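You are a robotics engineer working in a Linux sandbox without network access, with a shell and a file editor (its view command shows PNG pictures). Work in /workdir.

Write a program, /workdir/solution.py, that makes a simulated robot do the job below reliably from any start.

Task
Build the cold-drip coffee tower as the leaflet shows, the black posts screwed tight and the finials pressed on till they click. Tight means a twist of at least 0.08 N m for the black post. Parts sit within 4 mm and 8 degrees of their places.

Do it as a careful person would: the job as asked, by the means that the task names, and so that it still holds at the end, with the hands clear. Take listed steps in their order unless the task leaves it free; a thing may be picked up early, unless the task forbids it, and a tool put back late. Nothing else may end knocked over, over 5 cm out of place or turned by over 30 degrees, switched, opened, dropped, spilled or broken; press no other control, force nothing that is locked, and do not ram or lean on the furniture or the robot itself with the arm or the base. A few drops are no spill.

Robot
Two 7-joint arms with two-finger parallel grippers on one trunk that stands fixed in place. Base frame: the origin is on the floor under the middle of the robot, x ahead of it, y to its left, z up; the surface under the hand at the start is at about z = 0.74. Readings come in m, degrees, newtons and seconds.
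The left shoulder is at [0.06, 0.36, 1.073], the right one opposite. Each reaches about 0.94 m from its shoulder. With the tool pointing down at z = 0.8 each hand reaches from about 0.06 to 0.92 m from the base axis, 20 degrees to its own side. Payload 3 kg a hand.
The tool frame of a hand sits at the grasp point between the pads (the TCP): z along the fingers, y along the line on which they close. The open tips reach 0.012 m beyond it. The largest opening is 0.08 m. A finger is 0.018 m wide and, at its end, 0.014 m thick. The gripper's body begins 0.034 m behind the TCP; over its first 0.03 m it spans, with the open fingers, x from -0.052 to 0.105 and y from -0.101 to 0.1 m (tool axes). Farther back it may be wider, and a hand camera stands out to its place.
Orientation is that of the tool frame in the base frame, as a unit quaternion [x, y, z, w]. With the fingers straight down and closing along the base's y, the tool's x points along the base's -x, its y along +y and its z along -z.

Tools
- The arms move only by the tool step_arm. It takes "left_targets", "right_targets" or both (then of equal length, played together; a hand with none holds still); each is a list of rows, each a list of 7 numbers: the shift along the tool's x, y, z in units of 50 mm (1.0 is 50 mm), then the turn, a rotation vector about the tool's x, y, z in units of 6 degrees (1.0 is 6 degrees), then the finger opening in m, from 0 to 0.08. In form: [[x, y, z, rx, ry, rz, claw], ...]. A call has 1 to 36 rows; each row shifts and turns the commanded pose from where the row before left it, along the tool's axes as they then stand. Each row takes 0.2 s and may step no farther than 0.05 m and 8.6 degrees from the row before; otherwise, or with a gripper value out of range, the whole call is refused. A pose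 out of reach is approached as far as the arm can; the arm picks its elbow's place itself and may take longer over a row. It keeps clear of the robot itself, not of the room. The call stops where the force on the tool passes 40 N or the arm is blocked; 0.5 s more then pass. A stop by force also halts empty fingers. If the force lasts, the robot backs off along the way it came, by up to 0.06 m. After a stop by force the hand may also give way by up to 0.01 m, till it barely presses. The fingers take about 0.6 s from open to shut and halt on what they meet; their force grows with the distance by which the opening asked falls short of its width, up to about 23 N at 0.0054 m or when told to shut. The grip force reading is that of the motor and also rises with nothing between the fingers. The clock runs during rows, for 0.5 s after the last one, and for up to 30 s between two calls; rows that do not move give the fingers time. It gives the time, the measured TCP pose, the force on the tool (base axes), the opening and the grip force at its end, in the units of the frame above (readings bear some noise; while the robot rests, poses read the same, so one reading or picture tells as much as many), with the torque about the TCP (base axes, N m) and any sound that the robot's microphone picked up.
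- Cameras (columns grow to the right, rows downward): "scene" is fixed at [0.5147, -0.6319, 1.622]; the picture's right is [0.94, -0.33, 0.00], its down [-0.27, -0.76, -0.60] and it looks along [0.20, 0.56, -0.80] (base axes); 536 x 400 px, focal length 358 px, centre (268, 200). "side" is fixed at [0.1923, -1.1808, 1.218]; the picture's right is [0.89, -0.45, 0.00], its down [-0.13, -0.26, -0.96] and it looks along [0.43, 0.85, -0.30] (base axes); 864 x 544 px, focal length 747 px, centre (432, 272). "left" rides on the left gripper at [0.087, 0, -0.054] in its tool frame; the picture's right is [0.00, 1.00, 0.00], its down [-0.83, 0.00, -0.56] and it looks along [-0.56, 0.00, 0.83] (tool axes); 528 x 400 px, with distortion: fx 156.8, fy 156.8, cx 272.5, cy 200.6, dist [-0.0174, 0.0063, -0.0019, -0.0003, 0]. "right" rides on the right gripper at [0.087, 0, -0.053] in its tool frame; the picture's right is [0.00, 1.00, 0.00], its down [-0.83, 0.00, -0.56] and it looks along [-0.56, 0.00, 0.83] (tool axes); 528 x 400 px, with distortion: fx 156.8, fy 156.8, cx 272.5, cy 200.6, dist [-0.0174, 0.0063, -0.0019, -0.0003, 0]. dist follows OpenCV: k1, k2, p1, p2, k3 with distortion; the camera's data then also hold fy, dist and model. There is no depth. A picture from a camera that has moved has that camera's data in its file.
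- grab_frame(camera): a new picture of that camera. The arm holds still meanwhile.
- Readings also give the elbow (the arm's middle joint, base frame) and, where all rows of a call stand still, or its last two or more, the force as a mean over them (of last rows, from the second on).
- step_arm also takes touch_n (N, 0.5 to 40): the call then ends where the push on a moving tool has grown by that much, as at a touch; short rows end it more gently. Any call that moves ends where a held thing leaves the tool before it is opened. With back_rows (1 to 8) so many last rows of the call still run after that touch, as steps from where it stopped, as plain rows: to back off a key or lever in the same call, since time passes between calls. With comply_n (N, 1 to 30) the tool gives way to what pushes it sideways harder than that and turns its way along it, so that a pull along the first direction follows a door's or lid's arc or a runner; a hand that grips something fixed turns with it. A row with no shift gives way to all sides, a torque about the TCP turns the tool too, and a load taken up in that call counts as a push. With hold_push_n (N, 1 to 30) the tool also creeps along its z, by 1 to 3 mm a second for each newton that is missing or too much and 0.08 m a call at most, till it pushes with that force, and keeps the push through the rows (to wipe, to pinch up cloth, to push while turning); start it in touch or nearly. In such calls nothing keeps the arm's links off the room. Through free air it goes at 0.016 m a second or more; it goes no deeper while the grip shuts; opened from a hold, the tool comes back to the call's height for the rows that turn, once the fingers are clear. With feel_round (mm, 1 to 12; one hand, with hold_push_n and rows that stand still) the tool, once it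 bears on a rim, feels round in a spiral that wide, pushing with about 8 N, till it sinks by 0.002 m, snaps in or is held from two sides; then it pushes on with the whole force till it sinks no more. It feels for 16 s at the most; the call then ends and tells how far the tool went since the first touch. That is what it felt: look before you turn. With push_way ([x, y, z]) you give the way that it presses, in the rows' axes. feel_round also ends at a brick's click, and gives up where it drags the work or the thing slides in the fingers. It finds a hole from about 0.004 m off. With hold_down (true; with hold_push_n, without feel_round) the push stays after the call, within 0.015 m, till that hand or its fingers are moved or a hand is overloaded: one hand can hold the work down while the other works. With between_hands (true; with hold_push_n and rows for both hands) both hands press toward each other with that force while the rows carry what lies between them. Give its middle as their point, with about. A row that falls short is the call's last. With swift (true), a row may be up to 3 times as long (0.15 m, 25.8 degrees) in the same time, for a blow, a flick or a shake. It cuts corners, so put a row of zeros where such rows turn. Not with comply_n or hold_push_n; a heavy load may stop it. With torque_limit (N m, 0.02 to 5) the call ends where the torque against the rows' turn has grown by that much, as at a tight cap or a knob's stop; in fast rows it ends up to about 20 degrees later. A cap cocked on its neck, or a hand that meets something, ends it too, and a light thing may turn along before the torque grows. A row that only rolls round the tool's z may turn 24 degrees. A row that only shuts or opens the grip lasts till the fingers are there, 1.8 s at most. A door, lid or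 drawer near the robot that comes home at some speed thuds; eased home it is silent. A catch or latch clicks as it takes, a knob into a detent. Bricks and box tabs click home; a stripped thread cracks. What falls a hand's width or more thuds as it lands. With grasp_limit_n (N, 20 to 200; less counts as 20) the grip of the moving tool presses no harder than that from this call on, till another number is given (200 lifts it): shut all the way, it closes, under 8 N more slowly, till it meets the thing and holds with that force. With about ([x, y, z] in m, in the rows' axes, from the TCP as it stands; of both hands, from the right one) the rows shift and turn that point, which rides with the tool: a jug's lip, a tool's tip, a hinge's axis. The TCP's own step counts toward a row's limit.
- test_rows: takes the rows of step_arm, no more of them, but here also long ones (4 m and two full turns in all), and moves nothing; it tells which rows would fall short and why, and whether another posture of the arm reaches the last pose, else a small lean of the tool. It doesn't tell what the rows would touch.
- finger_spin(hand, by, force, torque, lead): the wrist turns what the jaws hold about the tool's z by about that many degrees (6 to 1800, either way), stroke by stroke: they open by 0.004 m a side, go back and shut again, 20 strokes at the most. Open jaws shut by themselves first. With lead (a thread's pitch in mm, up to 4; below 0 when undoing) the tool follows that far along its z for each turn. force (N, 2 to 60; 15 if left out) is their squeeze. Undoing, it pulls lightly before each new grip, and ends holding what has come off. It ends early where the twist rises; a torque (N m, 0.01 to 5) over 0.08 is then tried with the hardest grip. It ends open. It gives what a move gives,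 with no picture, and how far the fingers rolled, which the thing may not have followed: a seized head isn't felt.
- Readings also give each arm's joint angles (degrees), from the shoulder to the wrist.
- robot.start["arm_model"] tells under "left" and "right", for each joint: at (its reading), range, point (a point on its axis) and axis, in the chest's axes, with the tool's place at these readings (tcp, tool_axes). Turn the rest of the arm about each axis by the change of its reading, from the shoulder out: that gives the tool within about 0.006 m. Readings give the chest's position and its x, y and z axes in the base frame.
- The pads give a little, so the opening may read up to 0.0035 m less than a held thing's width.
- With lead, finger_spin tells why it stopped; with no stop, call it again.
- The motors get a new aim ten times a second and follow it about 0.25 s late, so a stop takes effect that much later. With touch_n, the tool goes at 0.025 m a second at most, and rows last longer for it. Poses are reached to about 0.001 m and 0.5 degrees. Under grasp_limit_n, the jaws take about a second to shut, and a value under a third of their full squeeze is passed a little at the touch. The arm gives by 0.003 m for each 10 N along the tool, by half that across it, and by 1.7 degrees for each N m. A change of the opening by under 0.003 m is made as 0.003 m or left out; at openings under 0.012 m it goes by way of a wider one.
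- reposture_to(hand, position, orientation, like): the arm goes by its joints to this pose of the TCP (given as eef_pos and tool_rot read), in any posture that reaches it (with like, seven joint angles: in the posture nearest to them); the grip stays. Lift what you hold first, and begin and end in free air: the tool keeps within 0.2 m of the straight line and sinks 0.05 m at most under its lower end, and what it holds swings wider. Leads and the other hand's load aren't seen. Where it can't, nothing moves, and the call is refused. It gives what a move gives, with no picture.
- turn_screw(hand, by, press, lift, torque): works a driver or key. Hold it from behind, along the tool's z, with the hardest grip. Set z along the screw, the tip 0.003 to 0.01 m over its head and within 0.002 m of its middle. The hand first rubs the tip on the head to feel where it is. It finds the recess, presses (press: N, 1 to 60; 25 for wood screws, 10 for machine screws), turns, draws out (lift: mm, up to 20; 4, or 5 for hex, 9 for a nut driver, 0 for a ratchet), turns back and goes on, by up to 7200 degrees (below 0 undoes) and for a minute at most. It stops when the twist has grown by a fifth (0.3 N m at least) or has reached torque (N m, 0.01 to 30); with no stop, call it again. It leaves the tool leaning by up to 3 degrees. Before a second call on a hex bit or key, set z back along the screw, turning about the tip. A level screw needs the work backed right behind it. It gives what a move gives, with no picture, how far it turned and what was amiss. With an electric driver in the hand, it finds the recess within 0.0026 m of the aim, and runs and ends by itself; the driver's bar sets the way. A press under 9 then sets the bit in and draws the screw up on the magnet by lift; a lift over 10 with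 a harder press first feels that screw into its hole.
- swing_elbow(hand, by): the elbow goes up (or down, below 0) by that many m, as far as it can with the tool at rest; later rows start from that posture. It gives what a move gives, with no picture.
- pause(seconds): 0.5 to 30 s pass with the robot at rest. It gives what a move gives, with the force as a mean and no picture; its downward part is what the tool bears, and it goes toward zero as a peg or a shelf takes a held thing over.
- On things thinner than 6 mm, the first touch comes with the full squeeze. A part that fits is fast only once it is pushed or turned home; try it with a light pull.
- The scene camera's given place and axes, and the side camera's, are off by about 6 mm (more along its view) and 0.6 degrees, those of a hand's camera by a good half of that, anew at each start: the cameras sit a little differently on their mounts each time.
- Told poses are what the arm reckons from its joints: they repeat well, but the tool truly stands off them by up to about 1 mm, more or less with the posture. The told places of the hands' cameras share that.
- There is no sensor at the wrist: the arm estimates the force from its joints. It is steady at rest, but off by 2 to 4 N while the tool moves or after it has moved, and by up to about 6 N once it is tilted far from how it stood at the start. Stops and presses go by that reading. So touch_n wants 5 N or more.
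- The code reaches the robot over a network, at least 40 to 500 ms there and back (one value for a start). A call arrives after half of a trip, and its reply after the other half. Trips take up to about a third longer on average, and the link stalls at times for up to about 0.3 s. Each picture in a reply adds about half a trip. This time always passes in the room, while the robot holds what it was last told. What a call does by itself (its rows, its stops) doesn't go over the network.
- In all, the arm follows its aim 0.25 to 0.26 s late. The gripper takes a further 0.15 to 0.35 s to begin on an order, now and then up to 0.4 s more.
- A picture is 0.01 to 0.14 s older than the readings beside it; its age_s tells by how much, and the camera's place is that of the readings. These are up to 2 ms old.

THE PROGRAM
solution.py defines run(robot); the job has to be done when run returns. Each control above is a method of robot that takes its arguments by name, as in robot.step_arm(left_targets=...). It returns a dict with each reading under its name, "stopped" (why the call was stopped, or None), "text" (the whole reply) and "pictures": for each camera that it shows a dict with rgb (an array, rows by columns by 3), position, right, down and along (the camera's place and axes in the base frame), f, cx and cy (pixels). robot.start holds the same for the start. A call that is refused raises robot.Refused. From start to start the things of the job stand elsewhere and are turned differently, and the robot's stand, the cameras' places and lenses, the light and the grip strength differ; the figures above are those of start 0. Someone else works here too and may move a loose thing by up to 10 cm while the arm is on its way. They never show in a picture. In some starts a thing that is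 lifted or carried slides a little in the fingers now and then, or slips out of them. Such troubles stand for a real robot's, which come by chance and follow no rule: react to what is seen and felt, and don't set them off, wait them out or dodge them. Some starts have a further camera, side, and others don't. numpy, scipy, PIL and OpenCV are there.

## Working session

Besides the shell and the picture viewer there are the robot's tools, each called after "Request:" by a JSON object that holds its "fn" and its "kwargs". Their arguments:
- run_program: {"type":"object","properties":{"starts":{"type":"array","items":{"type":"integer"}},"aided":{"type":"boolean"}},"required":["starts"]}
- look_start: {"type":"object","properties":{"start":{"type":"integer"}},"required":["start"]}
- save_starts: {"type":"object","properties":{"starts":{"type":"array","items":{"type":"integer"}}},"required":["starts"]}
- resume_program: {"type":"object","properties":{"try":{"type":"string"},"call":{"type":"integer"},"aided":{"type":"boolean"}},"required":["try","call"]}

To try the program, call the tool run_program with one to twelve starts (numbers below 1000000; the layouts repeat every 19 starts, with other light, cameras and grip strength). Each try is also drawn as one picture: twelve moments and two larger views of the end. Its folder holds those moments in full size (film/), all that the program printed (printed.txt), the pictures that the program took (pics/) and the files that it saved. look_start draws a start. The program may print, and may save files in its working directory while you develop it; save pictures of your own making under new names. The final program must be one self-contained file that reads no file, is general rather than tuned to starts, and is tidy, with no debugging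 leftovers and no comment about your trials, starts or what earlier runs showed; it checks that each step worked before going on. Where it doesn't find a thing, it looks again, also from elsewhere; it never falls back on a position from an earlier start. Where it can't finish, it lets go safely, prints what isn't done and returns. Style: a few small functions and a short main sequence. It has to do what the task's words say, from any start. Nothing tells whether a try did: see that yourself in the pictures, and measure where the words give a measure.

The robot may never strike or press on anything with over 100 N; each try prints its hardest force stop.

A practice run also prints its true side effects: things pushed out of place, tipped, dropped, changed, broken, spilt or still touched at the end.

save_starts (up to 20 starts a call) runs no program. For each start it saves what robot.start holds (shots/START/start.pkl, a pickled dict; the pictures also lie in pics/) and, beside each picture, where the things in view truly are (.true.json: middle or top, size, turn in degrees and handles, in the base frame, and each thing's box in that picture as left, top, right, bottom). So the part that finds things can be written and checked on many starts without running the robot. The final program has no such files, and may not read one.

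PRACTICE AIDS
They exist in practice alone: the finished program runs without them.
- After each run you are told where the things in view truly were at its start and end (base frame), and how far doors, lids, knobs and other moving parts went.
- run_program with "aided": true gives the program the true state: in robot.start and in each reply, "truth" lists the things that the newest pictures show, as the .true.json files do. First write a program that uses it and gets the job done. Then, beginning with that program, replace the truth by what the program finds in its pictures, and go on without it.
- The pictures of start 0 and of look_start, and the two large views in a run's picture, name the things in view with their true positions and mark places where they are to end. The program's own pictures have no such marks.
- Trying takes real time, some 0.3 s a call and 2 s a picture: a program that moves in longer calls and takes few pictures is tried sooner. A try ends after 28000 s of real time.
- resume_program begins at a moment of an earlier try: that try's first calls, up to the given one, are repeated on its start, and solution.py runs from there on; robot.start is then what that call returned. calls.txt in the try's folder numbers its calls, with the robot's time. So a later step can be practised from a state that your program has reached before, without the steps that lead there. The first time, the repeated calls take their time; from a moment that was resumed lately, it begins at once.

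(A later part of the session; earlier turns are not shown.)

```bash
cd /workdir; cat src/g_job.py
```

```text
# ---------------------------------------------------------------- the bench

def seats(kind, z, corners=False):
    return [(kind, pose) for _, pose in on_corners(None, z * MM)] if corners else [(kind, Pose(UP * z * MM))]


STEPS = (seats('black post', 20, True) + seats('carafe', 20) + seats('shelf', 124) + seats('cup', 120)
         + seats('filter', 123) + seats('sprinkler', 174) + seats('brass post', 134, True) + seats('shelf', 220)
         + seats('finial', 231, True) + seats('flask', 216) + seats('lid', 306) + seats('needle', 215))
LEFT_HANDED = ('black post', 'brass post', 'shelf')
AREA = (0.3, -0.8), (1.04, 0.62)


def tower_of(steps):
    return Group(SHAPES['base'].members + [(SHAPES[kind], seat) for kind, seat in steps])


class Bench:
    """The two hands, the parts on the table and the tower."""

    def __init__(self, robot):
        self.robot = robot
        self.hands = self.left, self.right = Hand(robot, 'left'), Hand(robot, 'right')
        self.parts, self.built, self.fixtures, self.lost = [], [], [], []
        self.base = self.edges = self.walls = None

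    def hand_for(self, kind):
        return self.left if kind in LEFT_HANDED else self.right

    def of_kind(self, kind):
        return [part for part in self.parts if part.kind == kind]

    def things(self, without=(), built=None):
        """The kind and the pose of every part whose place is known."""
        return ([(part.kind, part.pose) for part in self.parts + [self.base] if part not in without]
                + [(kind, self.base.pose @ seat) for kind, seat in (self.built if built is None else built)])

    def top_on(self, kind, seat):
        return top_end(kind, self.base.pose @ seat)

    def room(self, without=(), built=None):
        columns = [column for thing in self.things(without, built) for column in columns_of(*thing)]
        return Room(np.array(columns + self.fixtures), *self.walls)

    def lose(self, part, why):
        """Notes that a part has to be looked for, and breaks the step off."""
        self.parts = [other for other in self.parts if other is not part]
        self.lost.append((part.kind, part.pose.p))
        raise Trouble(f'the {part.kind} {why}')


def park(bench, hand):
    if gap(hand.pose.p, hand.rest.p) > 0.01:
        travel(bench, hand, hand.rest)
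        if abs(hand.joints[2]) > 12:
            hand.straighten()


def travel(bench, hand, goal):
    """Goes up, across and down to the goal, with the other hand out of the way. An elbow that has drifted
    is set right first, the sooner when the goal is near the wall on the left."""
    if goal is not hand.rest:
        if abs(hand.joints[2]) > (12 if goal.p[1] > 0.25 else 35) and not hand.load:
            park(bench, hand)
        park(bench, bench.left if hand is bench.right else bench.right)
    if hand.load:
        way = low_way(hand, hand.pose.shifted(UP * 0.03), goal, bench.room(), bench.edges[0])
        hand.move(hand.pose.shifted(UP * 0.03), step=0.015)
        hand.check_load()
        hand.go(*way, goal, step=0.03)
        hand.check_load()
    else:
        columns = bench.room().columns if bench.base else np.array([[0, 0, 9, TABLE + 0.22]])
        hand.go(*way_over(hand, hand.pose, (hand.pose.p + goal.p) / 2, goal, columns), goal)


def lower(hand, tool, entry):
    """Feels its way down from entry over the tool pose, and tells how far over it the hand stopped."""
    hand.go(tool.shifted(UP * (entry + 0.005)), step=0.02)
    hand.move(tool.shifted(-UP * 0.005), step=0.0025, touch_n=8)
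    hand.check_load()
    return hand.pose.p[2] - tool.p[2]


def point_at(bench, point):
    """Brings shut fingertips over a point, and gives the hand and the pose in which they touch it."""
    options = []
    for hand, pitch in itertools.product(bench.hands, PITCHES[:3]):
        tools = [tool_pose(point, yaw, pitch) @ Pose([0, 0, -0.012]) for yaw in range(0, 360, 15)]
        cost, tool = best_tool(hand, tools, 0.02, bench.room())
        options.append((cost + 3 * gap(hand.pose.p, point) + (pitch / 6) ** 2, hand, tool))
    cost, hand, tool = min(options, key=lambda option: option[0])
    if cost > BLOCKED + 5:
        raise Stuck(f'no hand gets to {point.round(3)}')
    hand.grip(0)
    travel(bench, hand, tool.shifted(UP * 0.022))
    return hand, tool


def felt_at(bench, point):
    """Whether fingertips that come from above meet something at this point."""
    hand, tool = point_at(bench, point)
    height = lower(hand, tool.shifted(-UP * 0.003), 0.018) - 0.003
    note('felt', '', hand, height)
    hand.rise(0.04)
    return abs(height) < 0.004


# ---------------------------------------------------------------- finding the parts

def told_offset(views):
    """By how much the told places of a camera are shifted, level, against those of its tool."""
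    axes = np.vstack([np.c_[view.tool.R, np.eye(3)[:, :2]] for view in views])
    apart = np.hstack([view.picture['position'] - view.tool.p for view in views])
    return np.r_[np.linalg.lstsq(axes, apart, rcond=None)[0][3:], 0]


def calibrate(bench, hand, kind, pose, earlier):
    """Finds how the hand's camera sits on its mount, from looks at one part from several sides.
    Gives the earlier views and the new ones, all set right."""
    views = []
    for twist, z in ((75, 1.0), (75, 0.91), (-5, 0.91), (-85, 0.91), (-165, 0.91)):
        high = hand.drawn_in(hand.facing(at_height(pose.p, 1.0), twist))
        hand.go(Pose(at_height(high.p, z), high.R)) if views else travel(bench, hand, high)
        views.append(hand.look())
    hand.offset = told_offset(earlier + views)
    for view in views:
        view.camera = hand.camera(view.picture)
    result = best_fit(fit(SHAPES[kind], start, views, [0.005, 0.005, 0.0003, 0, 0, 3], (14, 14, 11, 8, 6, 4, 3, 2, 2, 2),
                          camera_play=[0.003, 0.003, 0.004, 0.5, 0.5, 0.5])
                      for start in (pose, measure(kind, pose.p, views, 0.012).pose))
    note('calib', kind, result, pose)
    if result.support < 0.55:
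        raise Trouble(f'the {hand.side} camera does not show the {kind} clearly')
    hand.mount = hand.mount @ result.camera
    for view in earlier + views:
        view.camera = hand.camera(view.picture)
    return earlier + views


def sweep(bench, hand, kind, stations):
    """Views from the stations (x, y, yaw), and from beside them till a part of this kind is found, on which the
    hand's camera is then calibrated."""
    views = []
    for inward, z in ((0, 1.0), (0.08, 1.04), (0.16, 0.98)):
        for x, y, yaw in stations:
            travel(bench, hand, hand.drawn_in(tool_pose([x, y - hand.sign * inward, z], yaw)))
            views.append(hand.look())
        chart = Map(views, *AREA)
        bench.edges = bench.edges or chart.table_edges()
        for pose in search(chart, kind, 1, [], bench.edges):
            return calibrate(bench, hand, kind, pose, views)
    raise Stuck(f'no {kind} is to be seen')


def survey(bench):
    """Looks the table over and finds the parts."""
    views = sweep(bench, bench.right, 'base', ((0.53, -0.52, 0), (0.76, -0.52, 60), (0.76, -0.3, 120),
                                               (0.53, -0.3, 0), (0.53, -0.08, 0), (0.74, -0.08, 120)))
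    views += sweep(bench, bench.left, 'shelf', ((0.53, 0.36, 0), (0.76, 0.38, -90), (0.76, 0.14, -120), (0.53, 0.12, 0)))
    chart, things, missing = Map(views, *AREA), [], []
    for kind, count in COUNTS.items():
        found = search(chart, kind, count, things, bench.edges)
        things += [(kind, pose) for pose in found]
        missing += [kind] * (count - len(found))
    if 'base' in missing:
        raise Trouble('the base is not to be seen')
    bench.base, *bench.parts = [Part(*thing) for thing in things]
    leaflet = search_leaflet(views, np.array([bench.edges[0] + 0.46, bench.base.pose.p[1], TABLE]))
    bench.fixtures = holder_columns(things) + (leaflet_columns(leaflet) if leaflet else [])
    bench.walls = bench.edges[0] + 0.45, max(pose.p[1] for _, pose in things) + 0.11
    bench.lost = [(kind, bench.base.pose.p) for kind in missing]


def look_round(bench, point, height, count):
    """Views of a point from several sides, from this height or as near to it as there is room."""
    hand = min(bench.hands, key=lambda hand: gap(hand.shoulder, point))
    hand.claw, room, views = OPEN, bench.room(), []
    for sector in sorted(np.array_split(np.arange(-170, 91, 20), count),
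                         key=lambda sector: sector[0] * (-1 if hand.twist(hand.pose) > -40 else 1)):
        options = []
        for twist, back in itertools.product(sector, (0, 0.04, 0.08, 0.12)):
            pose = hand.drawn_in(hand.facing(at_height(point, height), twist) @ Pose([back, 0, 0]))
            pose = Pose(at_height(pose.p, max(height, passing_height(hand, pose, room.columns, 0.022))), pose.R)
            pose = hand.drawn_in(pose)
            eye = pose.apply([0.087, 0, -0.054])
            options.append((awkwardness(hand, pose, room) / 30 + np.linalg.norm(eye - point)
                            + abs(twist - sector.mean()) / 2000, pose))
        travel(bench, hand, min(options, key=lambda option: option[0])[1])
        views.append(hand.look())
    return views


def find_tower(bench, near):
    """Finds the base, with what stands on it, after it has been moved."""
    views = look_round(bench, near, max(0.92, TABLE + tower_of(bench.built).height + 0.03), 2)
    if bench.built:
        poses = [upright(near, bench.base.pose.yaw + yaw) for yaw in range(-60, 60, 6)]
    else:
        poses = search(Map(views, near - 0.25, near + 0.25), 'base', 1, [], bench.edges) or [bench.base.pose]
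    result = locate(tower_of(bench.built), poses, grid(0.12 * bool(bench.built), 0.003), views, [0.003, 0.003, 0, 0, 0, 3])
    note('found', 'base', result, bench.base.pose)
    if result.support < CLEARLY:
        raise Trouble('the base is not to be seen')
    bench.base.pose = result.pose
    for part in bench.parts:
        part.move_before = None


def on_tower(bench, number, views, reach):
    """The best fit for a step's part on or about its seat."""
    kind, seat = STEPS[number]
    shape = Group([(SHAPES[kind], seat)], tower_of(STEPS[:number]).members)
    shifts = np.vstack([grid(reach, 0.002) + UP * z for z in np.arange(0, min(GRIPS[kind].entry, 0.024) + MM, 0.003)])
    play = [0.002, 0.002, 0.001, 0, 0, 0]
    result = likelier(fit(shape, bench.base.pose, views, play), locate(shape, [bench.base.pose], shifts, views, play))
    return result._replace(pose=result.pose @ seat)


def find_part(bench, kind, near):
    """Looks for a part round a place, and then all over the table."""
    due = STEPS[len(bench.built)]
    if kind == due[0] == 'filter' and gap(near, bench.base.pose.p) < 0.06 and felt_at(bench, bench.top_on(*due)):
        return bench.built.append(due)
    stations = [np.array([bench.edges[0] + x, y, TABLE]) for x in (0.1, 0.32) for y in np.arange(-0.55, 0.4, 0.23)]
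    for centre in [at_height(near, TABLE)] + sorted(stations, key=lambda station: gap(station, near)):
        views = look_round(bench, centre, 0.96, 3)
        if kind == due[0] != 'filter' and gap(centre, bench.base.pose.p) < 0.1:
            result = on_tower(bench, len(bench.built), views, 0.025)
            if result.support > SURELY:
                return bench.parts.append(Part(kind, result.pose))
        masked = [copy.deepcopy(view) for view in views]
        for view, (other, pose) in itertools.product(masked, bench.things()):
            if other not in THREEFOLD or kind in ('lid', 'shelf') or pose.p[2] > TABLE + 0.05:
                view.cover(hulls_of(other, pose))
        chart = Map(masked, centre - 0.22, centre + 0.22)
        for guess in itertools.islice(search_fallen(chart, kind, bench.things(), bench.edges, views), 2):
            note('guess', kind, guess, guess.pose)
            place = middle(kind, guess.pose)
            close = look_round(bench, place, top_of(kind, guess.pose) + 0.07, 2)
            result = any_pose(kind, place, close, 0.024 if kind in RACKED else 0.012, guess.pose)
            note('found', kind, result, guess.pose)
            if result.support > SURELY and is_new(kind, result.pose, bench.things()):
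                return bench.parts.append(Part(kind, settled(kind, result.pose)))
    raise Stuck(f'the {kind} is not to be found')


# ---------------------------------------------------------------- taking and setting down

def look_at(hand, kind, pose, reach):
    """Fits a part that rests near this pose."""
    spins = (0,) if standing(pose) else (-8, -4, 0, 4, 8)
    pivot = Pose(middle(kind, pose))
    poses = [upright(pivot.p, spin) @ pivot.inverse() @ pose for spin in spins]
    play = [0.003, 0.003, 0, 0, 0, 3 * (kind in THREEFOLD or not standing(pose))]
    shape, views = shape_of(kind, pose), [hand.look()]
    return best_fit([fit(shape, pose, views, play), locate(shape, poses, grid(reach, reach / 10), views, play)])


def take(bench, part, plan):
    """Looks at a part from close by and grips it."""
    hand, width = plan.hand, GRIPS[part.kind].width
    over = UP * (top_of(part.kind, part.pose) - plan.take.p[2])
    hand.claw = OPEN
    travel(bench, hand, hand.drawn_in(plan.take.shifted(over + UP * 0.035)))
    result = look_at(hand, part.kind, part.pose, 0.015)
    note('take', part.kind, result, part.pose)
    if result.support < FAINTLY:
        bench.lose(part, 'is not where it was')
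    tool, part.pose = result.pose @ part.pose.inverse() @ plan.take, result.pose
    hand.claw = min(OPEN, width + (0.012 if part.kind == 'base' else 0.018))
    hand.go(tool.shifted(over + UP * 0.019))
    if not hand.move(tool, step=0.005, touch_n=10) or hand.pose.p[2] < tool.p[2] + 0.002:
        hand.grip(0)
    if abs(hand.opening - width) > 0.003:
        hand.failed.append(tool)
        hand.grip(width + 0.018)
        hand.move(tool.shifted(over + UP * 0.025), step=0.02)
        bench.lose(part, 'has not come between the fingers')


def pick(bench, part, plan):
    """Makes a part the load of the plan's hand."""
    hand, centred = plan.hand, plan.take.inverse() @ part.pose
    take(bench, part, plan)
    held = hand.pose.inverse() @ part.pose
    held.p[1] = centred.p[1]
    hand.load = Load(part.kind, held, held, hand.pose, standing(part.pose), GRIPS[part.kind].width)
    bench.parts.remove(part)


def carry(bench, plan, lift):
    """Brings the load to a little over where the plan puts it."""
    travel(bench, plan.hand, plan.hand.drawn_in(plan.put.shifted(UP * lift + 0.012 * heading(plan.put.yaw))))


def look_at_load(hand):
    """Measures how far the held part has slid or swung, and gives the view with it masked out."""
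    load, view = hand.load, hand.look()
    shape, pivot = (SHAPES if load.stood else FALLEN)[load.kind], upright(hand.pose.p, hand.pose.yaw)
    swings = not load.stood and shape.height > 0.03
    play = [0.0005 if load.stood else 0.002, 0.0007, 0.002, 0.3, 2 if swings else 0.7, load.kind == 'shelf']
< truncated lines 305-474 >
    for _ in range(3):
        look_at_load(hand)
        tool = tool_for(hand, target)
        if (tool.inverse() @ hand.pose).lean < 3:
            break
        hand.go(hand.drawn_in(tool.shifted(UP * 0.04)))
    height = lower(hand, tool, 0.01)
    note('down', kind, hand, height)
    if height > 0.006:
        bench.fixtures.append((*middle(kind, target)[:2], 0.06, TABLE + height))
        raise Trouble(f'something lies where the {kind} was to go')
    part.pose = hand.pose @ hand.load.pose
    part.pose = upright(at_height(part.pose.p, TABLE), part.pose.yaw) if standing(target) else part.pose
    bench.parts.append(part)
    let_go(hand)
    if abs(height) > 0.004 or min(target.lean, abs(target.lean - LYING.get(kind, 0))) > 5:
        bench.lose(part, 'has to be looked at anew')


def within_reach(bench):
    """Whether the left hand can screw on all posts, and the right hand fill the tower."""
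    studs = [bench.base.pose.apply(POST_CIRCLE * heading(corner)) for corner in CORNERS]
    return (max(gap(stud, bench.left.shoulder) for stud in studs) < 0.795
            and gap(bench.base.pose.p, bench.right.shoulder) < 0.78)


def in_the_way(bench, site):
    """The parts that the base would meet on its way to the site."""
    def meets(part):
        columns = np.array(columns_of(part.kind, part.pose) + [(*part.pose.p[:2], 0.03, 0)] * (part.kind in RACKED))
        return np.min(distances(columns, bench.base.pose.p, site) - columns[:, 2]) < DISC.radius + 0.015
    return list(filter(meets, bench.parts))


def choose_site(bench):
    """The nearest place for the base within both hands' reach, with few and movable things in the way."""
    here = bench.base.pose.p

    def cost(site):
        return (gap(site, here) + 0.01 * sum(gap(part.pose.p, site) < 0.15 for part in bench.parts)
                + sum(9 if part.kind in RACKED else 0.04 for part in in_the_way(bench, site)))
    sites = [site for site in here + grid(0.24, 0.01) if 0.66 < gap(site, bench.left.shoulder) < 0.725
             and gap(site, bench.right.shoulder) < 0.76 and site[0] > bench.edges[0] + 0.11]
    for site in sorted(sites, key=cost):
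        if all(part.kind not in RACKED and standing_places(bench, part, (here, site))
               for part in in_the_way(bench, site)):
            return site
    raise Stuck('there is no room to bring the base within reach')


def slide_base(bench, site):
    """Draws the base to the site by a stud, if possible by one that leads the way."""
    base = bench.base
    shift, room, plans = site - base.pose.p, bench.room([base]), []
    for hand, corner, yaw in itertools.product(bench.hands, CORNERS, range(0, 360, 15)):
        arm = base.pose.R @ heading(corner)
        ends = [tool_pose(base.pose.p + POST_CIRCLE * arm + UP * GRIPS['base'].height + way, yaw) for way in (0, shift)]
        if all(hand.reaches(end) for end in ends):
            cost = max(awkwardness(hand, ends[0].shifted(share * shift), room) for share in (0, 0.33, 0.67, 1))
            plans.append(Plan(cost + 20 * (np.linalg.norm(shift) - arm @ shift), hand, *ends))
    if not plans:
        raise Stuck('the base is out of reach')
    plan = min(plans, key=lambda plan: plan.cost)
    note('slide', 'base', plan)
    take(bench, base, plan)
    start = plan.hand.pose
    plan.hand.move(start.shifted(shift), step=0.005, touch_n=20)
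    note('slid', 'base', plan.hand, 0)
    base.pose = base.pose.shifted(at_height(plan.hand.pose.p - start.p, 0))
    plan.hand.grip(0.018)
    plan.hand.rise(0.04)
    find_tower(bench, base.pose.p)


def bring_base_near(bench):
    for _ in range(8):
        if within_reach(bench):
            return
        site = choose_site(bench)
        blocking = in_the_way(bench, site)
        if blocking:
            tallest = max(blocking, key=lambda part: SHAPES[part.kind].height)
            if not uncover(bench, tallest):
                move_aside(bench, tallest, (bench.base.pose.p, site))
        else:
            slide_base(bench, site)
    raise Stuck('the base does not get within reach')


def room_at(bench, number, part):
    """What will stand round the part at a later step."""
    done = {kind for kind, _ in STEPS[:number]} - {kind for kind, _ in STEPS[number:]}
    return bench.room([part] + [other for other in bench.parts if other.kind in done], STEPS[:number])


def off_seat(bench, part, seat):
    return np.linalg.norm(part.pose.p - bench.base.pose.apply(seat.p))


def plan_step(bench, part, number):
    kind, seat = STEPS[number]
    if any(off_seat(bench, other, seat) < 0.03 for other in bench.of_kind(kind) if other is not part):
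        return NO_PLAN
    if standing(part.pose):
        pitches = PITCHES[:1 if kind in UPRIGHT_ONLY else 4]
    else:
        pitches = PITCHES if kind == 'needle' else ()
    return plan_carry(bench.hand_for(kind), part, bench.base.pose @ seat, room_at(bench, number, part),
                      GRIPS[kind].entry, pitches)


def assign(bench, kind, now):
    """Which of the like parts serves best for which of the steps to come: (step, part, plan) for each."""
    numbers = [number for number in range(now, len(STEPS)) if STEPS[number][0] == kind]
    plans = {(number, part): plan_step(bench, part, number) for number in numbers for part in bench.of_kind(kind)}
    pairs = min((list(zip(numbers, order)) for order in itertools.permutations(bench.of_kind(kind))),
                key=lambda pairs: sum(min(plans[pair].cost, 99) * 0.9 ** rank for rank, pair in enumerate(pairs)))
    return [(*pair, plans[pair]) for pair in pairs]


def taking_cost(bench, part, room=None):
    return min(plan_carry(hand, part, None, room or bench.room([part])).cost for hand in bench.hands)


def schedule_moves(bench, now):
    """Marks the parts that had better be moved before the growing tower gets in their way."""
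    for kind in {part.kind for part in bench.parts if part.move_before is None} - set(RACKED):
        for turn_comes, part, plan in assign(bench, kind, now):
            part.move_before = -1
            if plan.cost > FAIR and standing(part.pose):
                costs = {number: taking_cost(bench, part, room_at(bench, number, part))
                         for number in range(now, turn_comes + 1)}
                least = min(costs.values())
                if least < costs[turn_comes] - 0.5:
                    part.move_before = max(number for number, cost in costs.items() if cost < least + 0.2)


def neighbours_in_the_way(bench, part):
    """The fewest standing parts that have to go before a hand can get at this one."""
    movable = [other for other in bench.parts if other is not part and other.kind != 'needle' and standing(other.pose)]
    fixed, opening, options = above_floor(bench.room([part] + movable), part), GRIPS[part.kind].width + 0.018, []
    alone = {other: fixed._replace(columns=np.array(columns_of(other.kind, other.pose))) for other in movable}
    for hand, pitch in itertools.product(bench.hands, PITCHES[::2]):
        for tool in (tool for _, takes in holds(part, pitch) for tool in takes[::2]):
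            if hand.reaches(tool) and awkwardness(hand, tool, fixed, opening) < FAIR:
                options.append([other for other in movable if clearance(hand, tool, alone[other], opening) < 0.004])
    return min(options, key=len, default=[])


def uncover(bench, part):
    """Moves the neighbours that keep the hands from a part, and tells whether any could be moved."""
    count = 0
    with contextlib.suppress(Stuck):
        while count < 4 and taking_cost(bench, part) > 9 and (blocking := neighbours_in_the_way(bench, part)):
            move_aside(bench, min(blocking, key=lambda other: taking_cost(bench, other)),
                       (part.pose.p, top_end(part.kind, part.pose)))
            count += 1
    return count > 0


def make_ready(bench, number):
    """Moves and rights parts till this step's part can be fetched, and gives the part and the plan for it."""
    kind = STEPS[number][0]
    if number == 0:
        bring_base_near(bench)
    schedule_moves(bench, number)
    for part in [part for part in bench.parts if part.move_before == number]:
        with contextlib.suppress(Stuck):
            uncover(bench, part)
            move_aside(bench, part)
        part.move_before = -1
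    if not bench.of_kind(kind):
        find_part(bench, kind, bench.base.pose.p)
    for _ in range(8):
        _, part, plan = assign(bench, kind, number)[0]
        note('plan', kind, plan)
        if plan.cost < FAIR + 2 * (not standing(part.pose)):
            return part, plan
        if uncover(bench, part):
            continue
        if not standing(part.pose) or not part.moved and kind not in RACKED and taking_cost(bench, part) < plan.cost - 2:
            part.moved = standing(part.pose)
            move_aside(bench, part)
        elif plan.cost < BLOCKED:
            return part, plan
        else:
            break
    raise Stuck(f'there is no safe way to fetch the {kind}')


# ---------------------------------------------------------------- building

SEARCH = np.array([(0, 0), (0, 0), (-1.8, 0), (1.8, 0), (0, 1.8), (0, -1.8), (-3.5, 0), (3.5, 0)]) * MM


def follow_tower(bench, view):
    """Measures where the tower stands, as this view's hand sees it."""
    result = locate(tower_of(bench.built), [bench.base.pose], grid(0.009, 0.0015), [view], [0.003, 0.003, 0, 0, 0, 3])
    note('tower', 'base', result, bench.base.pose)
    if result.support < 0.3:
        bench.lose(bench.base, 'is not where it was')
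    bench.base.pose = result.pose


def seat_part(bench, hand, seat):
    """Lowers the held part onto its seat. Where it catches, looks again and tries a little to each side."""
    grip = GRIPS[hand.load.kind]
    for x, y in SEARCH:
        follow_tower(bench, look_at_load(hand))
        tool = tool_for(hand, bench.base.pose @ seat)
        height = lower(hand, tool.shifted(turn(UP * tool.yaw) @ [x, y, 0]), grip.entry)
        note('down', hand.load.kind, hand, height)
        if height < grip.slack:
            return
        over = tool.shifted(UP * (grip.entry + 0.012))
        hand.go(Pose(at_height(hand.pose.p, over.p[2]), tool.R), over.shifted(0.012 * heading(tool.yaw)), step=0.006)
    raise Trouble(f'the {hand.load.kind} does not go into its place')


def screw_tight(bench, hand, seat):
    """Turns a post that rests on its stud till the twist rises, with the fingers along it."""
    if hand.pose.lean < 178:
        post = hand.load
        let_go(hand)
        hand.go(tool_pose(seat.apply(UP * 0.15), hand.pose.yaw))
        hand.move(tool_pose(seat.apply(UP * 0.104), hand.pose.yaw), step=0.005, touch_n=10)
        hand.grip(0)
        hand.load = post
    for _ in range(4):
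        if 'torque' in str(hand.read(bench.robot.finger_spin(hand=hand.side, by=1800, force=20, torque=0.12, lead=1))):
            return
    let_go(hand)
    raise Stuck('the black post does not get tight')


def shows_in_place(bench, number, views):
    follow_tower(bench, views[-1])
    result, seat = on_tower(bench, number, views, 0.006), bench.base.pose @ STEPS[number][1]
    note('check', STEPS[number][0], result, seat)
    return result.support > CLEARLY and np.linalg.norm(result.pose.p - seat.p) < 0.004


def seen_in_place(bench, hand, number):
    """Whether a step's part sits on its seat, as seen from where the hand let go of it or from other sides."""
    kind, seat = STEPS[number]
    target = bench.base.pose @ seat
    if gap(hand.pose.p, target.p) < 0.06:
        hand.grip(OPEN)
        if shows_in_place(bench, number, [hand.look()]):
            return True
    return shows_in_place(bench, number, look_round(bench, target.p, top_of(kind, target) + 0.05, 2))


def press_finial(bench, seat):
    """Presses the finial straight down till it clicks."""
    hand, tool = point_at(bench, bench.top_on('finial', seat))
    for force in (24, 29, 34):
        hand.go(tool.shifted(UP * 0.006))
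        stopped = hand.move(tool.shifted(-UP * 0.027), step=0.0012, touch_n=force)
        note('pressed', hand.heard, hand, hand.pose.p[2] - tool.p[2])
        hand.rise(0.02 if stopped else 0.045)
        if 'snap' in bench.left.heard + bench.right.heard:
            return
    raise Stuck('the finial does not click')


def install(bench, number):
    """One step of the leaflet. A black post that is on its stud already is not lifted, as its thread may hold.
    The filter hardly shows in the cup, so it is felt for."""
    kind, seat = STEPS[number]
    hand = bench.hand_for(kind)
    if len(bench.built) == number:
        part, plan = make_ready(bench, number)
        pick(bench, part, plan)
        bench.left.heard = bench.right.heard = ''
        if kind != 'black post' or off_seat(bench, part, seat) > GRIPS[kind].slack:
            carry(bench, plan, GRIPS[kind].entry + 0.012)
            seat_part(bench, hand, seat)
        if kind == 'black post':
            screw_tight(bench, hand, bench.base.pose @ seat)
        bench.built.append((kind, seat))
        let_go(hand)
    if not (felt_at(bench, bench.top_on(kind, seat)) if kind == 'filter' else seen_in_place(bench, hand, number)):
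        bench.built.pop()
        bench.lose(Part(kind, bench.base.pose @ seat), 'is not in its place')
    if kind == 'finial':
        press_finial(bench, seat)


def free_hands(bench):
    """Returns what the hands hold, and draws empty fingers up and open."""
    for hand in bench.hands:
        if hand.load:
            put_down(bench, hand)
        elif hand.claw < OPEN:
            hand.grip(hand.opening + 0.012)
            hand.rise(0.035)
        hand.claw = OPEN


def persist(bench, action, *arguments):
    """Finds again what has been lost and carries an action out, anew after any trouble."""
    for attempt in range(16):
        try:
            if attempt:
                free_hands(bench)
            while bench.lost:
                kind, near = bench.lost[0]
                find_tower(bench, near) if kind == 'base' else find_part(bench, kind, near)
                bench.lost.pop(0)
            return action(bench, *arguments)
        except Trouble as trouble:
            print(f'Trying again: {trouble}.')
    raise Stuck('the same step keeps going wrong')


def withdraw(bench):
    """Frees the hands and parks them."""
    for _ in range(3):
        try:
            free_hands(bench)
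            for hand in bench.hands:
                park(bench, hand)
            return
        except (Trouble, bench.robot.Refused) as trouble:
            print(f'The hands are not clear yet: {trouble}.')


def run(robot):
    bench = Bench(robot)
    try:
        persist(bench, survey)
        note('survey', '', bench)
        for number in range(len(STEPS)):
            persist(bench, install, number)
    except (Stuck, Trouble, robot.Refused) as reason:
        print(f'Stopped: {reason}. Not done:', ', '.join(kind for kind, _ in STEPS[len(bench.built):]))
    withdraw(bench)
```

```bash
cd /workdir; sed -n 300,480p src/g_job.py
```

```text
    """Measures how far the held part has slid or swung, and gives the view with it masked out."""
    load, view = hand.load, hand.look()
    shape, pivot = (SHAPES if load.stood else FALLEN)[load.kind], upright(hand.pose.p, hand.pose.yaw)
    swings = not load.stood and shape.height > 0.03
    play = [0.0005 if load.stood else 0.002, 0.0007, 0.002, 0.3, 2 if swings else 0.7, load.kind == 'shelf']
    poses = [pivot @ leaning([0, 0, 0], 0, swing) @ pivot.inverse() @ hand.pose @ load.gripped @ upright([0, 0, 0], spin)
             for swing in (range(-45, 46, 3) if swings else [0])
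             for spin in (range(-12, 13, 2) if load.kind == 'shelf' else [0])]
    result = likelier(fit(shape, hand.pose @ load.pose, [view], play, pivot=pivot),
                      locate(shape, poses, np.outer(np.arange(-0.014, 0.0011, MM), UP), [view], play, pivot))
    note('held', load.kind, result, hand.pose @ load.pose)
    if result.support > FAINTLY:
        load.pose = hand.pose.inverse() @ result.pose
    view.cover(hulls_of(load.kind, hand.pose @ load.pose))
    return view


def tool_for(hand, target):
    """The tool pose nearest to the present one that sets the held part down at the target."""
    held = hand.pose @ hand.load.pose
    if hand.load.kind == 'shelf':
        return upright(target.p, held.yaw - wrap(held.yaw - target.yaw, 120)) @ hand.load.pose.inverse()
    righting = Rotation.align_vectors([target.R[:, 2]], [held.R[:, 2]])[0].as_matrix()
    return Pose(target.p, righting @ held.R) @ hand.load.pose.inverse()


def let_go(hand):
    load, hand.load = hand.load, None
    hand.grip(GRIPS[load.kind].width + (0.005 if load.kind == 'filter' else 0.012))
    hand.rise(max(0, top_of(load.kind, hand.pose @ load.pose) - hand.pose.p[2]) + 0.035)


def spare_place(bench, hand):
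    """The lowest tool pose for setting the held part down: where it was taken or, as a post's peg is easily missed,
    so near to the bare table that a post that hangs askew comes to lie there."""
    load, tools = hand.load, []
    if load.stood and load.kind.endswith('post'):
        tools = [tool_pose(pose.p + UP * 0.025, yaw) for yaw in range(0, 360, 20)
                 for _, pose in standing_places(bench, Part(load.kind, Pose(at_height(hand.pose.p, TABLE))), ())[:3]]
    return best_tool(hand, tools, 0.15, bench.room())[1] or load.taken


def put_down(bench, hand):
    """Sets down what the hand still holds, however low it hangs now. Either way it has to be looked for."""
    load, tool = hand.load, hand.load.taken
    hand.grip(0)
    if hand.opening > 0.003:
        sunk = 0.035 * (hand.opening < GRIPS[load.kind].width - 0.003)
        load.pose, load.width = load.gripped.shifted(-sunk * UP @ hand.pose.R), hand.opening
        if gap(hand.pose.p, tool.p) > 0.003:
            tool = spare_place(bench, hand)
            travel(bench, hand, hand.drawn_in(Pose(at_height(tool.p, load.taken.p[2] + sunk + 0.03), tool.R)))
        hand.move(tool.shifted(-UP * 0.004), step=0.004, touch_n=8)
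    bench.lost.append((load.kind, hand.pose.p))
    let_go(hand)


# ---------------------------------------------------------------- making room

def table_spots(bench, part, radius, step):
    """Spots on the table, within reach of the part's hand, with this much room to the table's edges."""
    (front, right, _), shoulder = bench.edges, bench.hand_for(part.kind).shoulder
    spots = at_height(middle(part.kind, part.pose), TABLE) + grid(0.6, step)
    (x, y, _), span = spots.T, distances(spots, shoulder, shoulder)
    return spots[(front + radius + 0.01 < x) & (x < front + 0.42 - radius) & (right + 0.04 < y - radius)
                 & (y + radius < bench.walls[1] - 0.1) & (0.35 < span) & (span < 0.77)]


def best_few(places):
    """The cheapest of the places (cost, pose) that lie well apart."""
    few = []
    for cost, pose in sorted(places, key=lambda place: place[0]):
        if len(few) < 6 and all(gap(pose.p, other.p) > 0.05 for _, other in few):
            few.append((cost, pose))
    return few


def standing_places(bench, part, keep_clear):
    """Poses from which a part's hand can later take it straight from above, with their costs."""
    radius, shoulder = SHAPES[part.kind].radius, bench.hand_for(part.kind).shoulder
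    may_roll = part.kind in RACKED or not standing(part.pose)
    brink = bench.edges[0] + (0.18 if may_roll else radius + 0.05)
    spots = table_spots(bench, part, radius, 0.02)
    free = beside(spots, bench.room([part]).columns).min(1) - radius
    tower = keep_clear[1] if keep_clear else bench.base.pose.p
    shadow = np.array([distances(tower[None], shoulder, spot)[0] for spot in spots])
    costs = (distances(spots, part.pose.p, part.pose.p) + 10 * (0.06 - free).clip(0) + 20 * (0.19 - shadow).clip(0)
             + 2 * (distances(spots, shoulder, shoulder) - 0.65).clip(0) + 10 * (brink - spots[:, 0]).clip(0))
    usable = free > 0.01
    if keep_clear:
        usable &= distances(spots, *keep_clear) > DISC.radius + 0.018 + radius
    lean = 0 if standing(part.pose) else 180 if upended(part.pose) else RIGHTING.get(part.kind, 0)
    pose = resting(part.kind, np.zeros(3), part.pose.yaw, lean)
    return best_few((cost, pose.shifted(spot)) for cost, spot in zip(costs[usable], spots[usable]))


def lying_places(bench, part):
    """Poses in which a part could lie so that its hand can take it slantwise by its top end, with their costs."""
    kind, hand, room, places = part.kind, bench.hand_for(part.kind), bench.room([part]), []
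    lean = (UPENDED if upended(part.pose) else LYING)[kind]
    level, spots = resting(kind, np.zeros(3), 0, lean), table_spots(bench, part, SHAPES[kind].height / 2, 0.03)
    _, (slantwise,) = next(holds(Part(kind, resting(kind, np.zeros(3), 0, LYING[kind])), PITCHES[-1]))
    for spot, yaw in itertools.product(spots[beside(spots, room.columns).min(1) > 0.02], range(0, 360, 30)):
        pose, tool = upright(spot, yaw) @ level, upright(spot, yaw) @ slantwise
        if hand.reaches(tool) and gap(spot, part.pose.p) < 0.45:
            outline = np.array(columns_of(kind, pose))
            free = np.min(beside(outline, room.columns) - outline[:, 2:3])
            if free > 0.008:
                places.append((awkwardness(hand, tool, room, GRIPS[kind].width + 0.018) + 3 * gap(spot, part.pose.p)
                               + 20 * max(0, 0.03 - free) + 12 * max(0, bench.edges[0] + 0.2 - spot[0]), pose))
    return best_few(places)


def ways_out(bench, part):
    """Yields the free level shifts that bring a lying part to where a hand can grip it."""
    room, outline = bench.room([part]), np.array(columns_of(part.kind, part.pose))
    for angle in range(0, 360, 30 if part.kind == 'finial' else 90):
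        for shift in np.outer(np.arange(0.04, 0.13, 0.02), heading(part.pose.yaw + angle)):
            there = outline + np.r_[shift, 0]
            free = np.min(beside(there, above_floor(room, part).columns) - there[:, 2:3])
            if free < -0.006 or there[:, 0].min() < bench.edges[0] + 0.05:
                break
            if taking_cost(bench, Part(part.kind, part.pose.shifted(shift)), room) < FAIR:
                yield shift
                break


def pushes(bench, part, shift):
    """Yields the plans by which shut fingertips push a lying part so far."""
    room, outline, way = bench.room([part]), np.array(columns_of(part.kind, part.pose)), unit(shift)
    centre = middle(part.kind, part.pose)
    behind = centre - way * (np.max((centre[:2] - outline[:, :2]) @ way[:2] + outline[:, 2]) + 0.019)
    for hand, pitch, spin in itertools.product(bench.hands, (21, 14) + PITCHES[::2], range(0, 360, 15)):
        tool = tool_pose(behind, bearing(way) + spin, pitch) @ Pose([0, 0, -0.008])
        tool = tool.shifted(UP * (max(TABLE + 0.003, centre[2] - 0.012) - tool.apply(finger_points(0))[:, 2].min()))
        path = [tool.shifted(share * (shift + 0.008 * way)) for share in (0, 0.5, 1)]
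        if all(map(hand.reaches, path)):
            cost = max(awkwardness(hand, pose, room, MM) for pose in path) + abs(pitch) / 50 + abs(wrap(spin, 90)) / 60
            yield Plan(cost + 10 * np.linalg.norm(shift), hand, path[0], path[-1])


def push_clear(bench, part):
    """Slowly pushes a fallen part out of a corner in which no hand can grip it, if there is a way."""
    plans = (plan for shift in ways_out(bench, part) for plan in pushes(bench, part, shift))
    cost, hand, start, end = min(plans, key=lambda plan: plan.cost, default=NO_PLAN)
    note('push', part.kind, Plan(cost, hand, start, end))
    if cost < BLOCKED:
        hand.grip(0)
        travel(bench, hand, hand.drawn_in(start.shifted(UP * 0.05)))
        if not hand.move(start, step=0.005, touch_n=8):
            hand.move(end, step=0.004, touch_n=10)
        hand.rise(0.06)
        hand.failed.append(start)
        part.pose = part.pose.shifted(end.p - start.p)
        bench.lose(part, 'has to be looked at anew')


def move_aside(bench, part, keep_clear=()):
    """Sets a part down on a better spot, off the stretch keep_clear, and as near to upright as can be done."""
    room, kind, places = bench.room([part]), part.kind, []
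    if kind != 'needle':
        places += standing_places(bench, part, keep_clear)
    if not standing(part.pose):
        detour = (-12 if upended(part.pose) else 5) + sum(cost for cost, _ in places[:1])
        places += [(detour + cost, pose) for cost, pose in lying_places(bench, part)]
    plans = [(plan_carry(hand, part, target, room), cost) for cost, target in places for hand in bench.hands]
    plan, _ = min(plans, key=lambda entry: entry[0].cost + entry[1], default=(NO_PLAN, 0))
    note('aside', kind, plan)
    if plan.cost > BLOCKED and not standing(part.pose):
        push_clear(bench, part)
    if plan.cost > BLOCKED + 5:
        raise Stuck(f'there is no way to move the {kind}')
    hand, target = plan.hand, plan.put @ plan.take.inverse() @ part.pose
    pick(bench, part, plan)
    carry(bench, plan, 0.02 if standing(part.pose) else 0.04)
    for _ in range(3):
        look_at_load(hand)
        tool = tool_for(hand, target)
        if (tool.inverse() @ hand.pose).lean < 3:
            break
        hand.go(hand.drawn_in(tool.shifted(UP * 0.04)))
```

```bash
cd /workdir; cat src/f_plan.py
```

```text
# ---------------------------------------------------------------- planning grips and ways

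# height: of the TCP over the part's underside; width: the opening that holds it;
# entry: how far over its seat the part first meets the tower; slack: from how far over it the part has gone in.
Grip = namedtuple('Grip', 'height width entry slack')
GRIPS = {
    'base': Grip(0.035, 0.0055, 0.0, 0.0),
    'black post': Grip(0.100, 0.0151, 0.012, 0.008),
    'carafe': Grip(0.090, 0.0475, 0.004, 0.0025),
    'shelf': Grip(0.0135, 0.0155, 0.024, 0.004),
    'cup': Grip(0.052, 0.0576, 0.014, 0.004),
    'filter': Grip(0.051, 0.0119, 0.057, 0.008),
    'sprinkler': Grip(0.019, 0.0562, 0.006, 0.0035),
    'brass post': Grip(0.080, 0.0151, 0.014, 0.006),
    'finial': Grip(0.016, 0.0187, 0.009, 0.005),
    'flask': Grip(0.094, 0.0515, 0.014, 0.004),
    'lid': Grip(0.019, 0.0536, 0.006, 0.0035),
    'needle': Grip(0.1205, 0.0173, 0.107, 0.004),
}
# Where along its axis a lying part can be gripped, and from what lean a part drops back onto its foot.
LYING_GRIPS = {'black post': (0.090, 0.060, 0.030), 'brass post': (0.070, 0.045, 0.020), 'finial': (0.011,),
               'carafe': (0.086,), 'cup': (0.050, 0.030), 'flask': (0.095,), 'filter': (0.043,), 'needle': (0.121,),
               'sprinkler': (0.010,), 'lid': (0.010,)}
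RIGHTING = {'finial': 24, 'filter': 28, 'cup': 10, 'sprinkler': 32, 'lid': 32}
UPRIGHT_ONLY = ('shelf', 'filter', 'carafe')
PITCHES = (0, -7, -14, -21, -28, -35, -42, -49)
FAIR, BLOCKED = 5.0, 16.0
Plan = namedtuple('Plan', 'cost hand take put')
NO_PLAN = Plan(np.inf, None, None, None)
Room = namedtuple('Room', 'columns back left')


@dataclass(eq=False)
class Part:
    kind: str
    pose: Pose
    move_before: int = None
    moved: bool = False


def columns_of(kind, pose):
    """Upright cylinders (x, y, radius, top) that enclose a part."""
    if kind in THREEFOLD:
        hub, end = ((0.084, 0.020), (0.003, 0.032)) if kind == 'base' else ((0.042, 0.010), (0.015, 0.010))
        return [(*pose.p[:2], hub[0], pose.p[2] + hub[1])] + [
            (*pose.apply(POST_CIRCLE * heading(corner))[:2], end[0], pose.p[2] + end[1]) for corner in CORNERS]
    radii, heights = SHAPES[kind].profile.T
    if standing(pose):
        return [(*pose.p[:2], radius, pose.p[2] + heights[radii >= radius].max()) for radius in set(radii)]
    levels = np.linspace(0, heights[-1], 12)
    return [(x, y, radius, z + radius * math.sin(math.radians(pose.lean)))
            for (x, y, z), radius in zip(pose.apply(np.outer(levels, UP)), np.interp(levels, heights, radii))]


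def holder_columns(things):
    """Cylinders that enclose the rack under the posts and the stand under the needle."""
    posts = [pose.p[:2] for kind, pose in things if kind.endswith('post')]
    return ([(*(a + b) / 2, 0.024, TABLE + RACK) for a, b in itertools.product(posts, posts) if a[0] <= b[0]]
            + [(*pose.p[:2], 0.032, TABLE + RACK) for kind, pose in things if kind == 'needle'])


def leaflet_columns(pose):
    """Rows of cylinders that rise like stairs over the leaflet."""
    return [(*pose.apply([Leaflet.depth * row / 8 + 0.03, y, 0])[:2], 0.03, TABLE + Leaflet.height * (row + 1) / 8)
            for row in range(8) for y in np.linspace(-1, 1, 12) * (Leaflet.width / 2 - 0.022)]


def top_of(kind, pose):
    return max(column[3] for column in columns_of(kind, pose))


def box_points(xs, ys, z):
    return [(x, y, z) for x in np.linspace(*xs, 2 + int((xs[1] - xs[0]) / 0.008))
            for y in np.linspace(*ys, 2 + int((ys[1] - ys[0]) / 0.008))]


PALM = np.array(box_points((-0.028, 0.020), (-0.101, 0.101), -0.034)
                + box_points((-0.052, -0.036), (-0.101, 0.101), -0.043)
                + box_points((0.028, 0.036), (-0.101, 0.101), -0.043)
                + box_points((0.044, 0.105), (-0.022, 0.022), -0.034)
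                + [(x, y, -0.09) for x in (-0.052, 0.036) for y in np.linspace(-0.104, 0.104, 21)])


def finger_points(opening):
    return np.array([(x, side * (opening / 2 + y), z) for x in (-0.009, 0, 0.009) for side in (-1, 1)
                     for z, thick in ((0.012, 0.014), (-0.004, 0.016), (-0.02, 0.02)) for y in (0, thick)])


def body_of(hand, pose, extra=()):
    """Points and radii that fill the palm, the extra points in the tool's axes, the wrist and the forearm."""
    wrist = hand.wrist(pose)
    back = unit(hand.shoulder + UP * 0.12 - wrist)
    inward = hand.sign * unit(np.cross(back, pose.R[:, 2]))
    along = np.repeat(np.arange(-0.04, 0.4, 0.04), 3)
    bulge = np.interp(along, [-0.04, 0, 0.06, 0.22], [0.01, 0.08, 0.08, 0]) * np.resize([0, 0.5, 1], len(along))
    groups = [(pose.apply(np.vstack([PALM, *extra])), 0.0),
              (pose.apply(np.outer([-0.13, -0.17, -0.21, -0.25], UP)), 0.046),
              (wrist + np.outer(along, back) + np.outer(bulge, inward), 0.053)]
    return np.vstack([points for points, _ in groups]), np.hstack([[r] * len(points) for points, r in groups])


def beside(points, columns):
    """How far each point is to the side of each column."""
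    return np.hypot(points[:, :1] - columns[:, 0], points[:, 1:2] - columns[:, 1]) - columns[:, 2]


def clearance(hand, pose, room, opening=None):
    """How near the palm and forearm, and with an opening the fingers, come to anything. A thin thing that reaches
    up between the points of the palm counts by its height."""
    points, radii = body_of(hand, pose, [finger_points(opening)] if opening else [])
    columns = room.columns[room.columns[:, 3] > points[:, 2].min() - 0.05]
    aside, above = beside(points, columns), points[:, 2:] - columns[:, 3]
    things = np.where((aside > 0) & (above > 0), np.hypot(aside, above), np.maximum(aside, above)).min(1, initial=1)
    pierced = above[:len(PALM)][aside[:len(PALM)] < 0.002].min(initial=1)
    back = max(room.back, pose.p[0] + 0.03)
    walls = np.minimum(0.88 * (back - points[:, 0]) + 0.47 * (points[:, 2] - TABLE), room.left - points[:, 1])
    return min(np.min(things - radii), pierced, np.min(walls - radii) / 8 + 0.012, points[:len(PALM), 2].min() - TABLE)


def awkwardness(hand, tool, room, opening=None):
    """The cost of a tool pose: for passing near things, for a twisted or stretched arm and for having failed."""
    free, spare = clearance(hand, tool, room, opening), hand.spare_reach(tool)
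    failures = sum(gap(pose.p, tool.p) < 0.03 and np.trace(pose.R.T @ tool.R) > 2.9 for pose in hand.failed)
    return (50 * max(0, 0.02 - free) + 2500 * max(0, 0.004 - free) + 0.3 * (hand.twist(tool) / 150) ** 2
            + 5 * max(0, 0.04 - spare) + 400 * max(0, 0.009 - spare) + max(0, 15 - hand.bend(tool)) / 10 + 3 * failures)


def holds(part, pitch):
    """For each way to hold a part: its pose in the tool's axes, and the tool poses that take it so."""
    kind, pose = part.kind, part.pose
    point, yaws = UP * GRIPS[kind].height, range(0, 360, 10)
    if kind == 'shelf':
        point, yaws = point - heading(0) * (Shelf.hub + Shelf.bore) / 2, CORNERS
        tools = [pose @ tool_pose(point, yaw, pitch) for yaw in (90, -90)]
    elif standing(pose):
        tools = [pose @ tool_pose(point, 0, pitch)]
    elif upended(pose):
        tools = [tool_pose(pose.apply(UP * SHAPES[kind].height * 0.4), pose.yaw, pitch) @ Pose([0, 0, -0.005])]
    else:
        yaws = [0]
        tools = [tool_pose(pose.apply(UP * z), pose.yaw + flip, pitch) for z in LYING_GRIPS[kind] for flip in (0, 180)]
    for tool in tools:
        tips = tool.apply(finger_points(0))[:, 2].min()
        held = tool.shifted(UP * max(0, underside(kind, pose) + 0.0015 - tips)).inverse() @ pose
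        yield held, [pose @ upright([0, 0, 0], yaw) @ held.inverse() for yaw in yaws]


def best_tool(hand, tools, lift, room, opening=None):
    """The least awkward of these tool poses, and its cost."""
    return min(((awkwardness(hand, tool, room, opening), tool) for tool in tools
                if hand.reaches(tool) and hand.reaches(tool.shifted(UP * lift))),
               key=lambda option: option[0], default=(np.inf, None))


def above_floor(room, part):
    """The room without what the part lies on."""
    return room._replace(columns=room.columns[room.columns[:, 3] > underside(part.kind, part.pose) + 0.003])


def like_poses(kind, pose):
    """The poses, turned about the vertical, that serve as well as this one."""
    yaws = CORNERS if kind == 'shelf' else range(0, 360, 10) if standing(pose) or upended(pose) else [0]
    return [Pose(pose.p, turn(UP * yaw) @ pose.R) for yaw in yaws]


def plan_carry(hand, part, target, room, entry=0.0, pitches=PITCHES):
    """The cheapest way for this hand to take the part and to set it down at the target, if there is one."""
    best, around = NO_PLAN, above_floor(room, part)
    targets = like_poses(part.kind, target) if target else []
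    for pitch in pitches:
        extra = abs(pitch) / (12 if standing(part.pose) else 50)
        for held, takes in holds(part, pitch) if best.cost > extra else ():
            taking, take = best_tool(hand, takes, 0.03, around, GRIPS[part.kind].width + 0.018)
            if taking + extra < best.cost:
                puts = [pose @ held.inverse() for pose in targets]
                putting, put = best_tool(hand, puts, entry + 0.012, room) if puts else (0, None)
                best = min(best, Plan(taking + putting + extra, hand, take, put), key=lambda plan: plan.cost)
    return best


def passing_height(hand, pose, columns, margin):
    """The least height of the TCP at which the hand and its load pass over everything here."""
    extra = [finger_points(max(hand.opening, hand.claw))]
    if hand.load:
        extra.append(np.vstack(hulls_of(hand.load.kind, hand.load.pose))[::5])
        if not hand.load.stood:
            extra.append(-UP @ pose.R * (SHAPES[hand.load.kind].height + 0.01))
    points, radii = body_of(hand, pose, extra)
    tops = np.where(beside(points, columns) < radii[:, None] + margin, columns[:, 3], TABLE).max(1)
    return pose.p[2] + np.max(tops + radii + margin - points[:, 2])


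def way_over(hand, start, via, goal, columns):
    """Poses from over start, by way of a point, to over the goal. They rise once and sink once, and only as
    far as they must with a load; an empty hand keeps well up."""
    corners = np.array([start.p, via, goal.p])
    marks = np.cumsum([0, gap(start.p, via) + 1e-6, gap(via, goal.p) + 1e-6])
    spin, tilt = hand.swing(start, goal)
    rows = max(marks[-1] / (0.025 if hand.load else 0.04), math.hypot(spin, np.linalg.norm(tilt)) / 7.7)
    poses = [Pose([np.interp(share * marks[-1], marks, axis) for axis in corners.T],
                  turn(UP * spin * share) @ start.R @ turn(tilt * share))
             for share in np.linspace(0, 1, math.ceil(rows) + 1)]
    heights = np.r_[start.p[2], np.zeros(len(poses) - 2), goal.p[2]]
    for _ in range(2):
        needs = [passing_height(hand, pose, columns, 0.016 if hand.load else 0.022) for pose in poses]
        heights = np.maximum(heights, ndimage.maximum_filter1d(needs, 3 if hand.load else 7))
        heights = np.minimum(np.maximum.accumulate(heights), np.maximum.accumulate(heights[::-1])[::-1])
        poses = [hand.drawn_in(Pose(at_height(pose.p, z), pose.R)) for pose, z in zip(poses, heights)]
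    return poses


def low_way(hand, start, goal, room, front):
    """The way for a load that keeps it lowest, with little detour."""
    vias = [start.p + reach * heading(angle) for reach in (0.07, 0.14) for angle in range(0, 360, 24)]
    vias = [via for via in vias if via[0] > min(front + 0.07, start.p[0]) and via[0] < room.back - 0.05
            and via[1] < max(room.left - 0.11, start.p[1]) and 0.33 < gap(via, hand.shoulder) < 0.78]
    ways = [way_over(hand, start, via, goal, room.columns) for via in [(start.p + goal.p) / 2] + vias]
    return min(ways, key=lambda way: sum(gap(a.p, b.p) * (b.p[2] - start.p[2] + 0.05) for a, b in zip(way, way[1:])))


def distances(points, start, end):
    """The horizontal distances of points from the stretch between start and end."""
    way, offsets = (end - start)[:2], points[:, :2] - start[:2]
    share = np.clip(offsets @ way / (way @ way + 1e-12), 0, 1)
    return np.linalg.norm(offsets - np.outer(share, way), axis=1)
```

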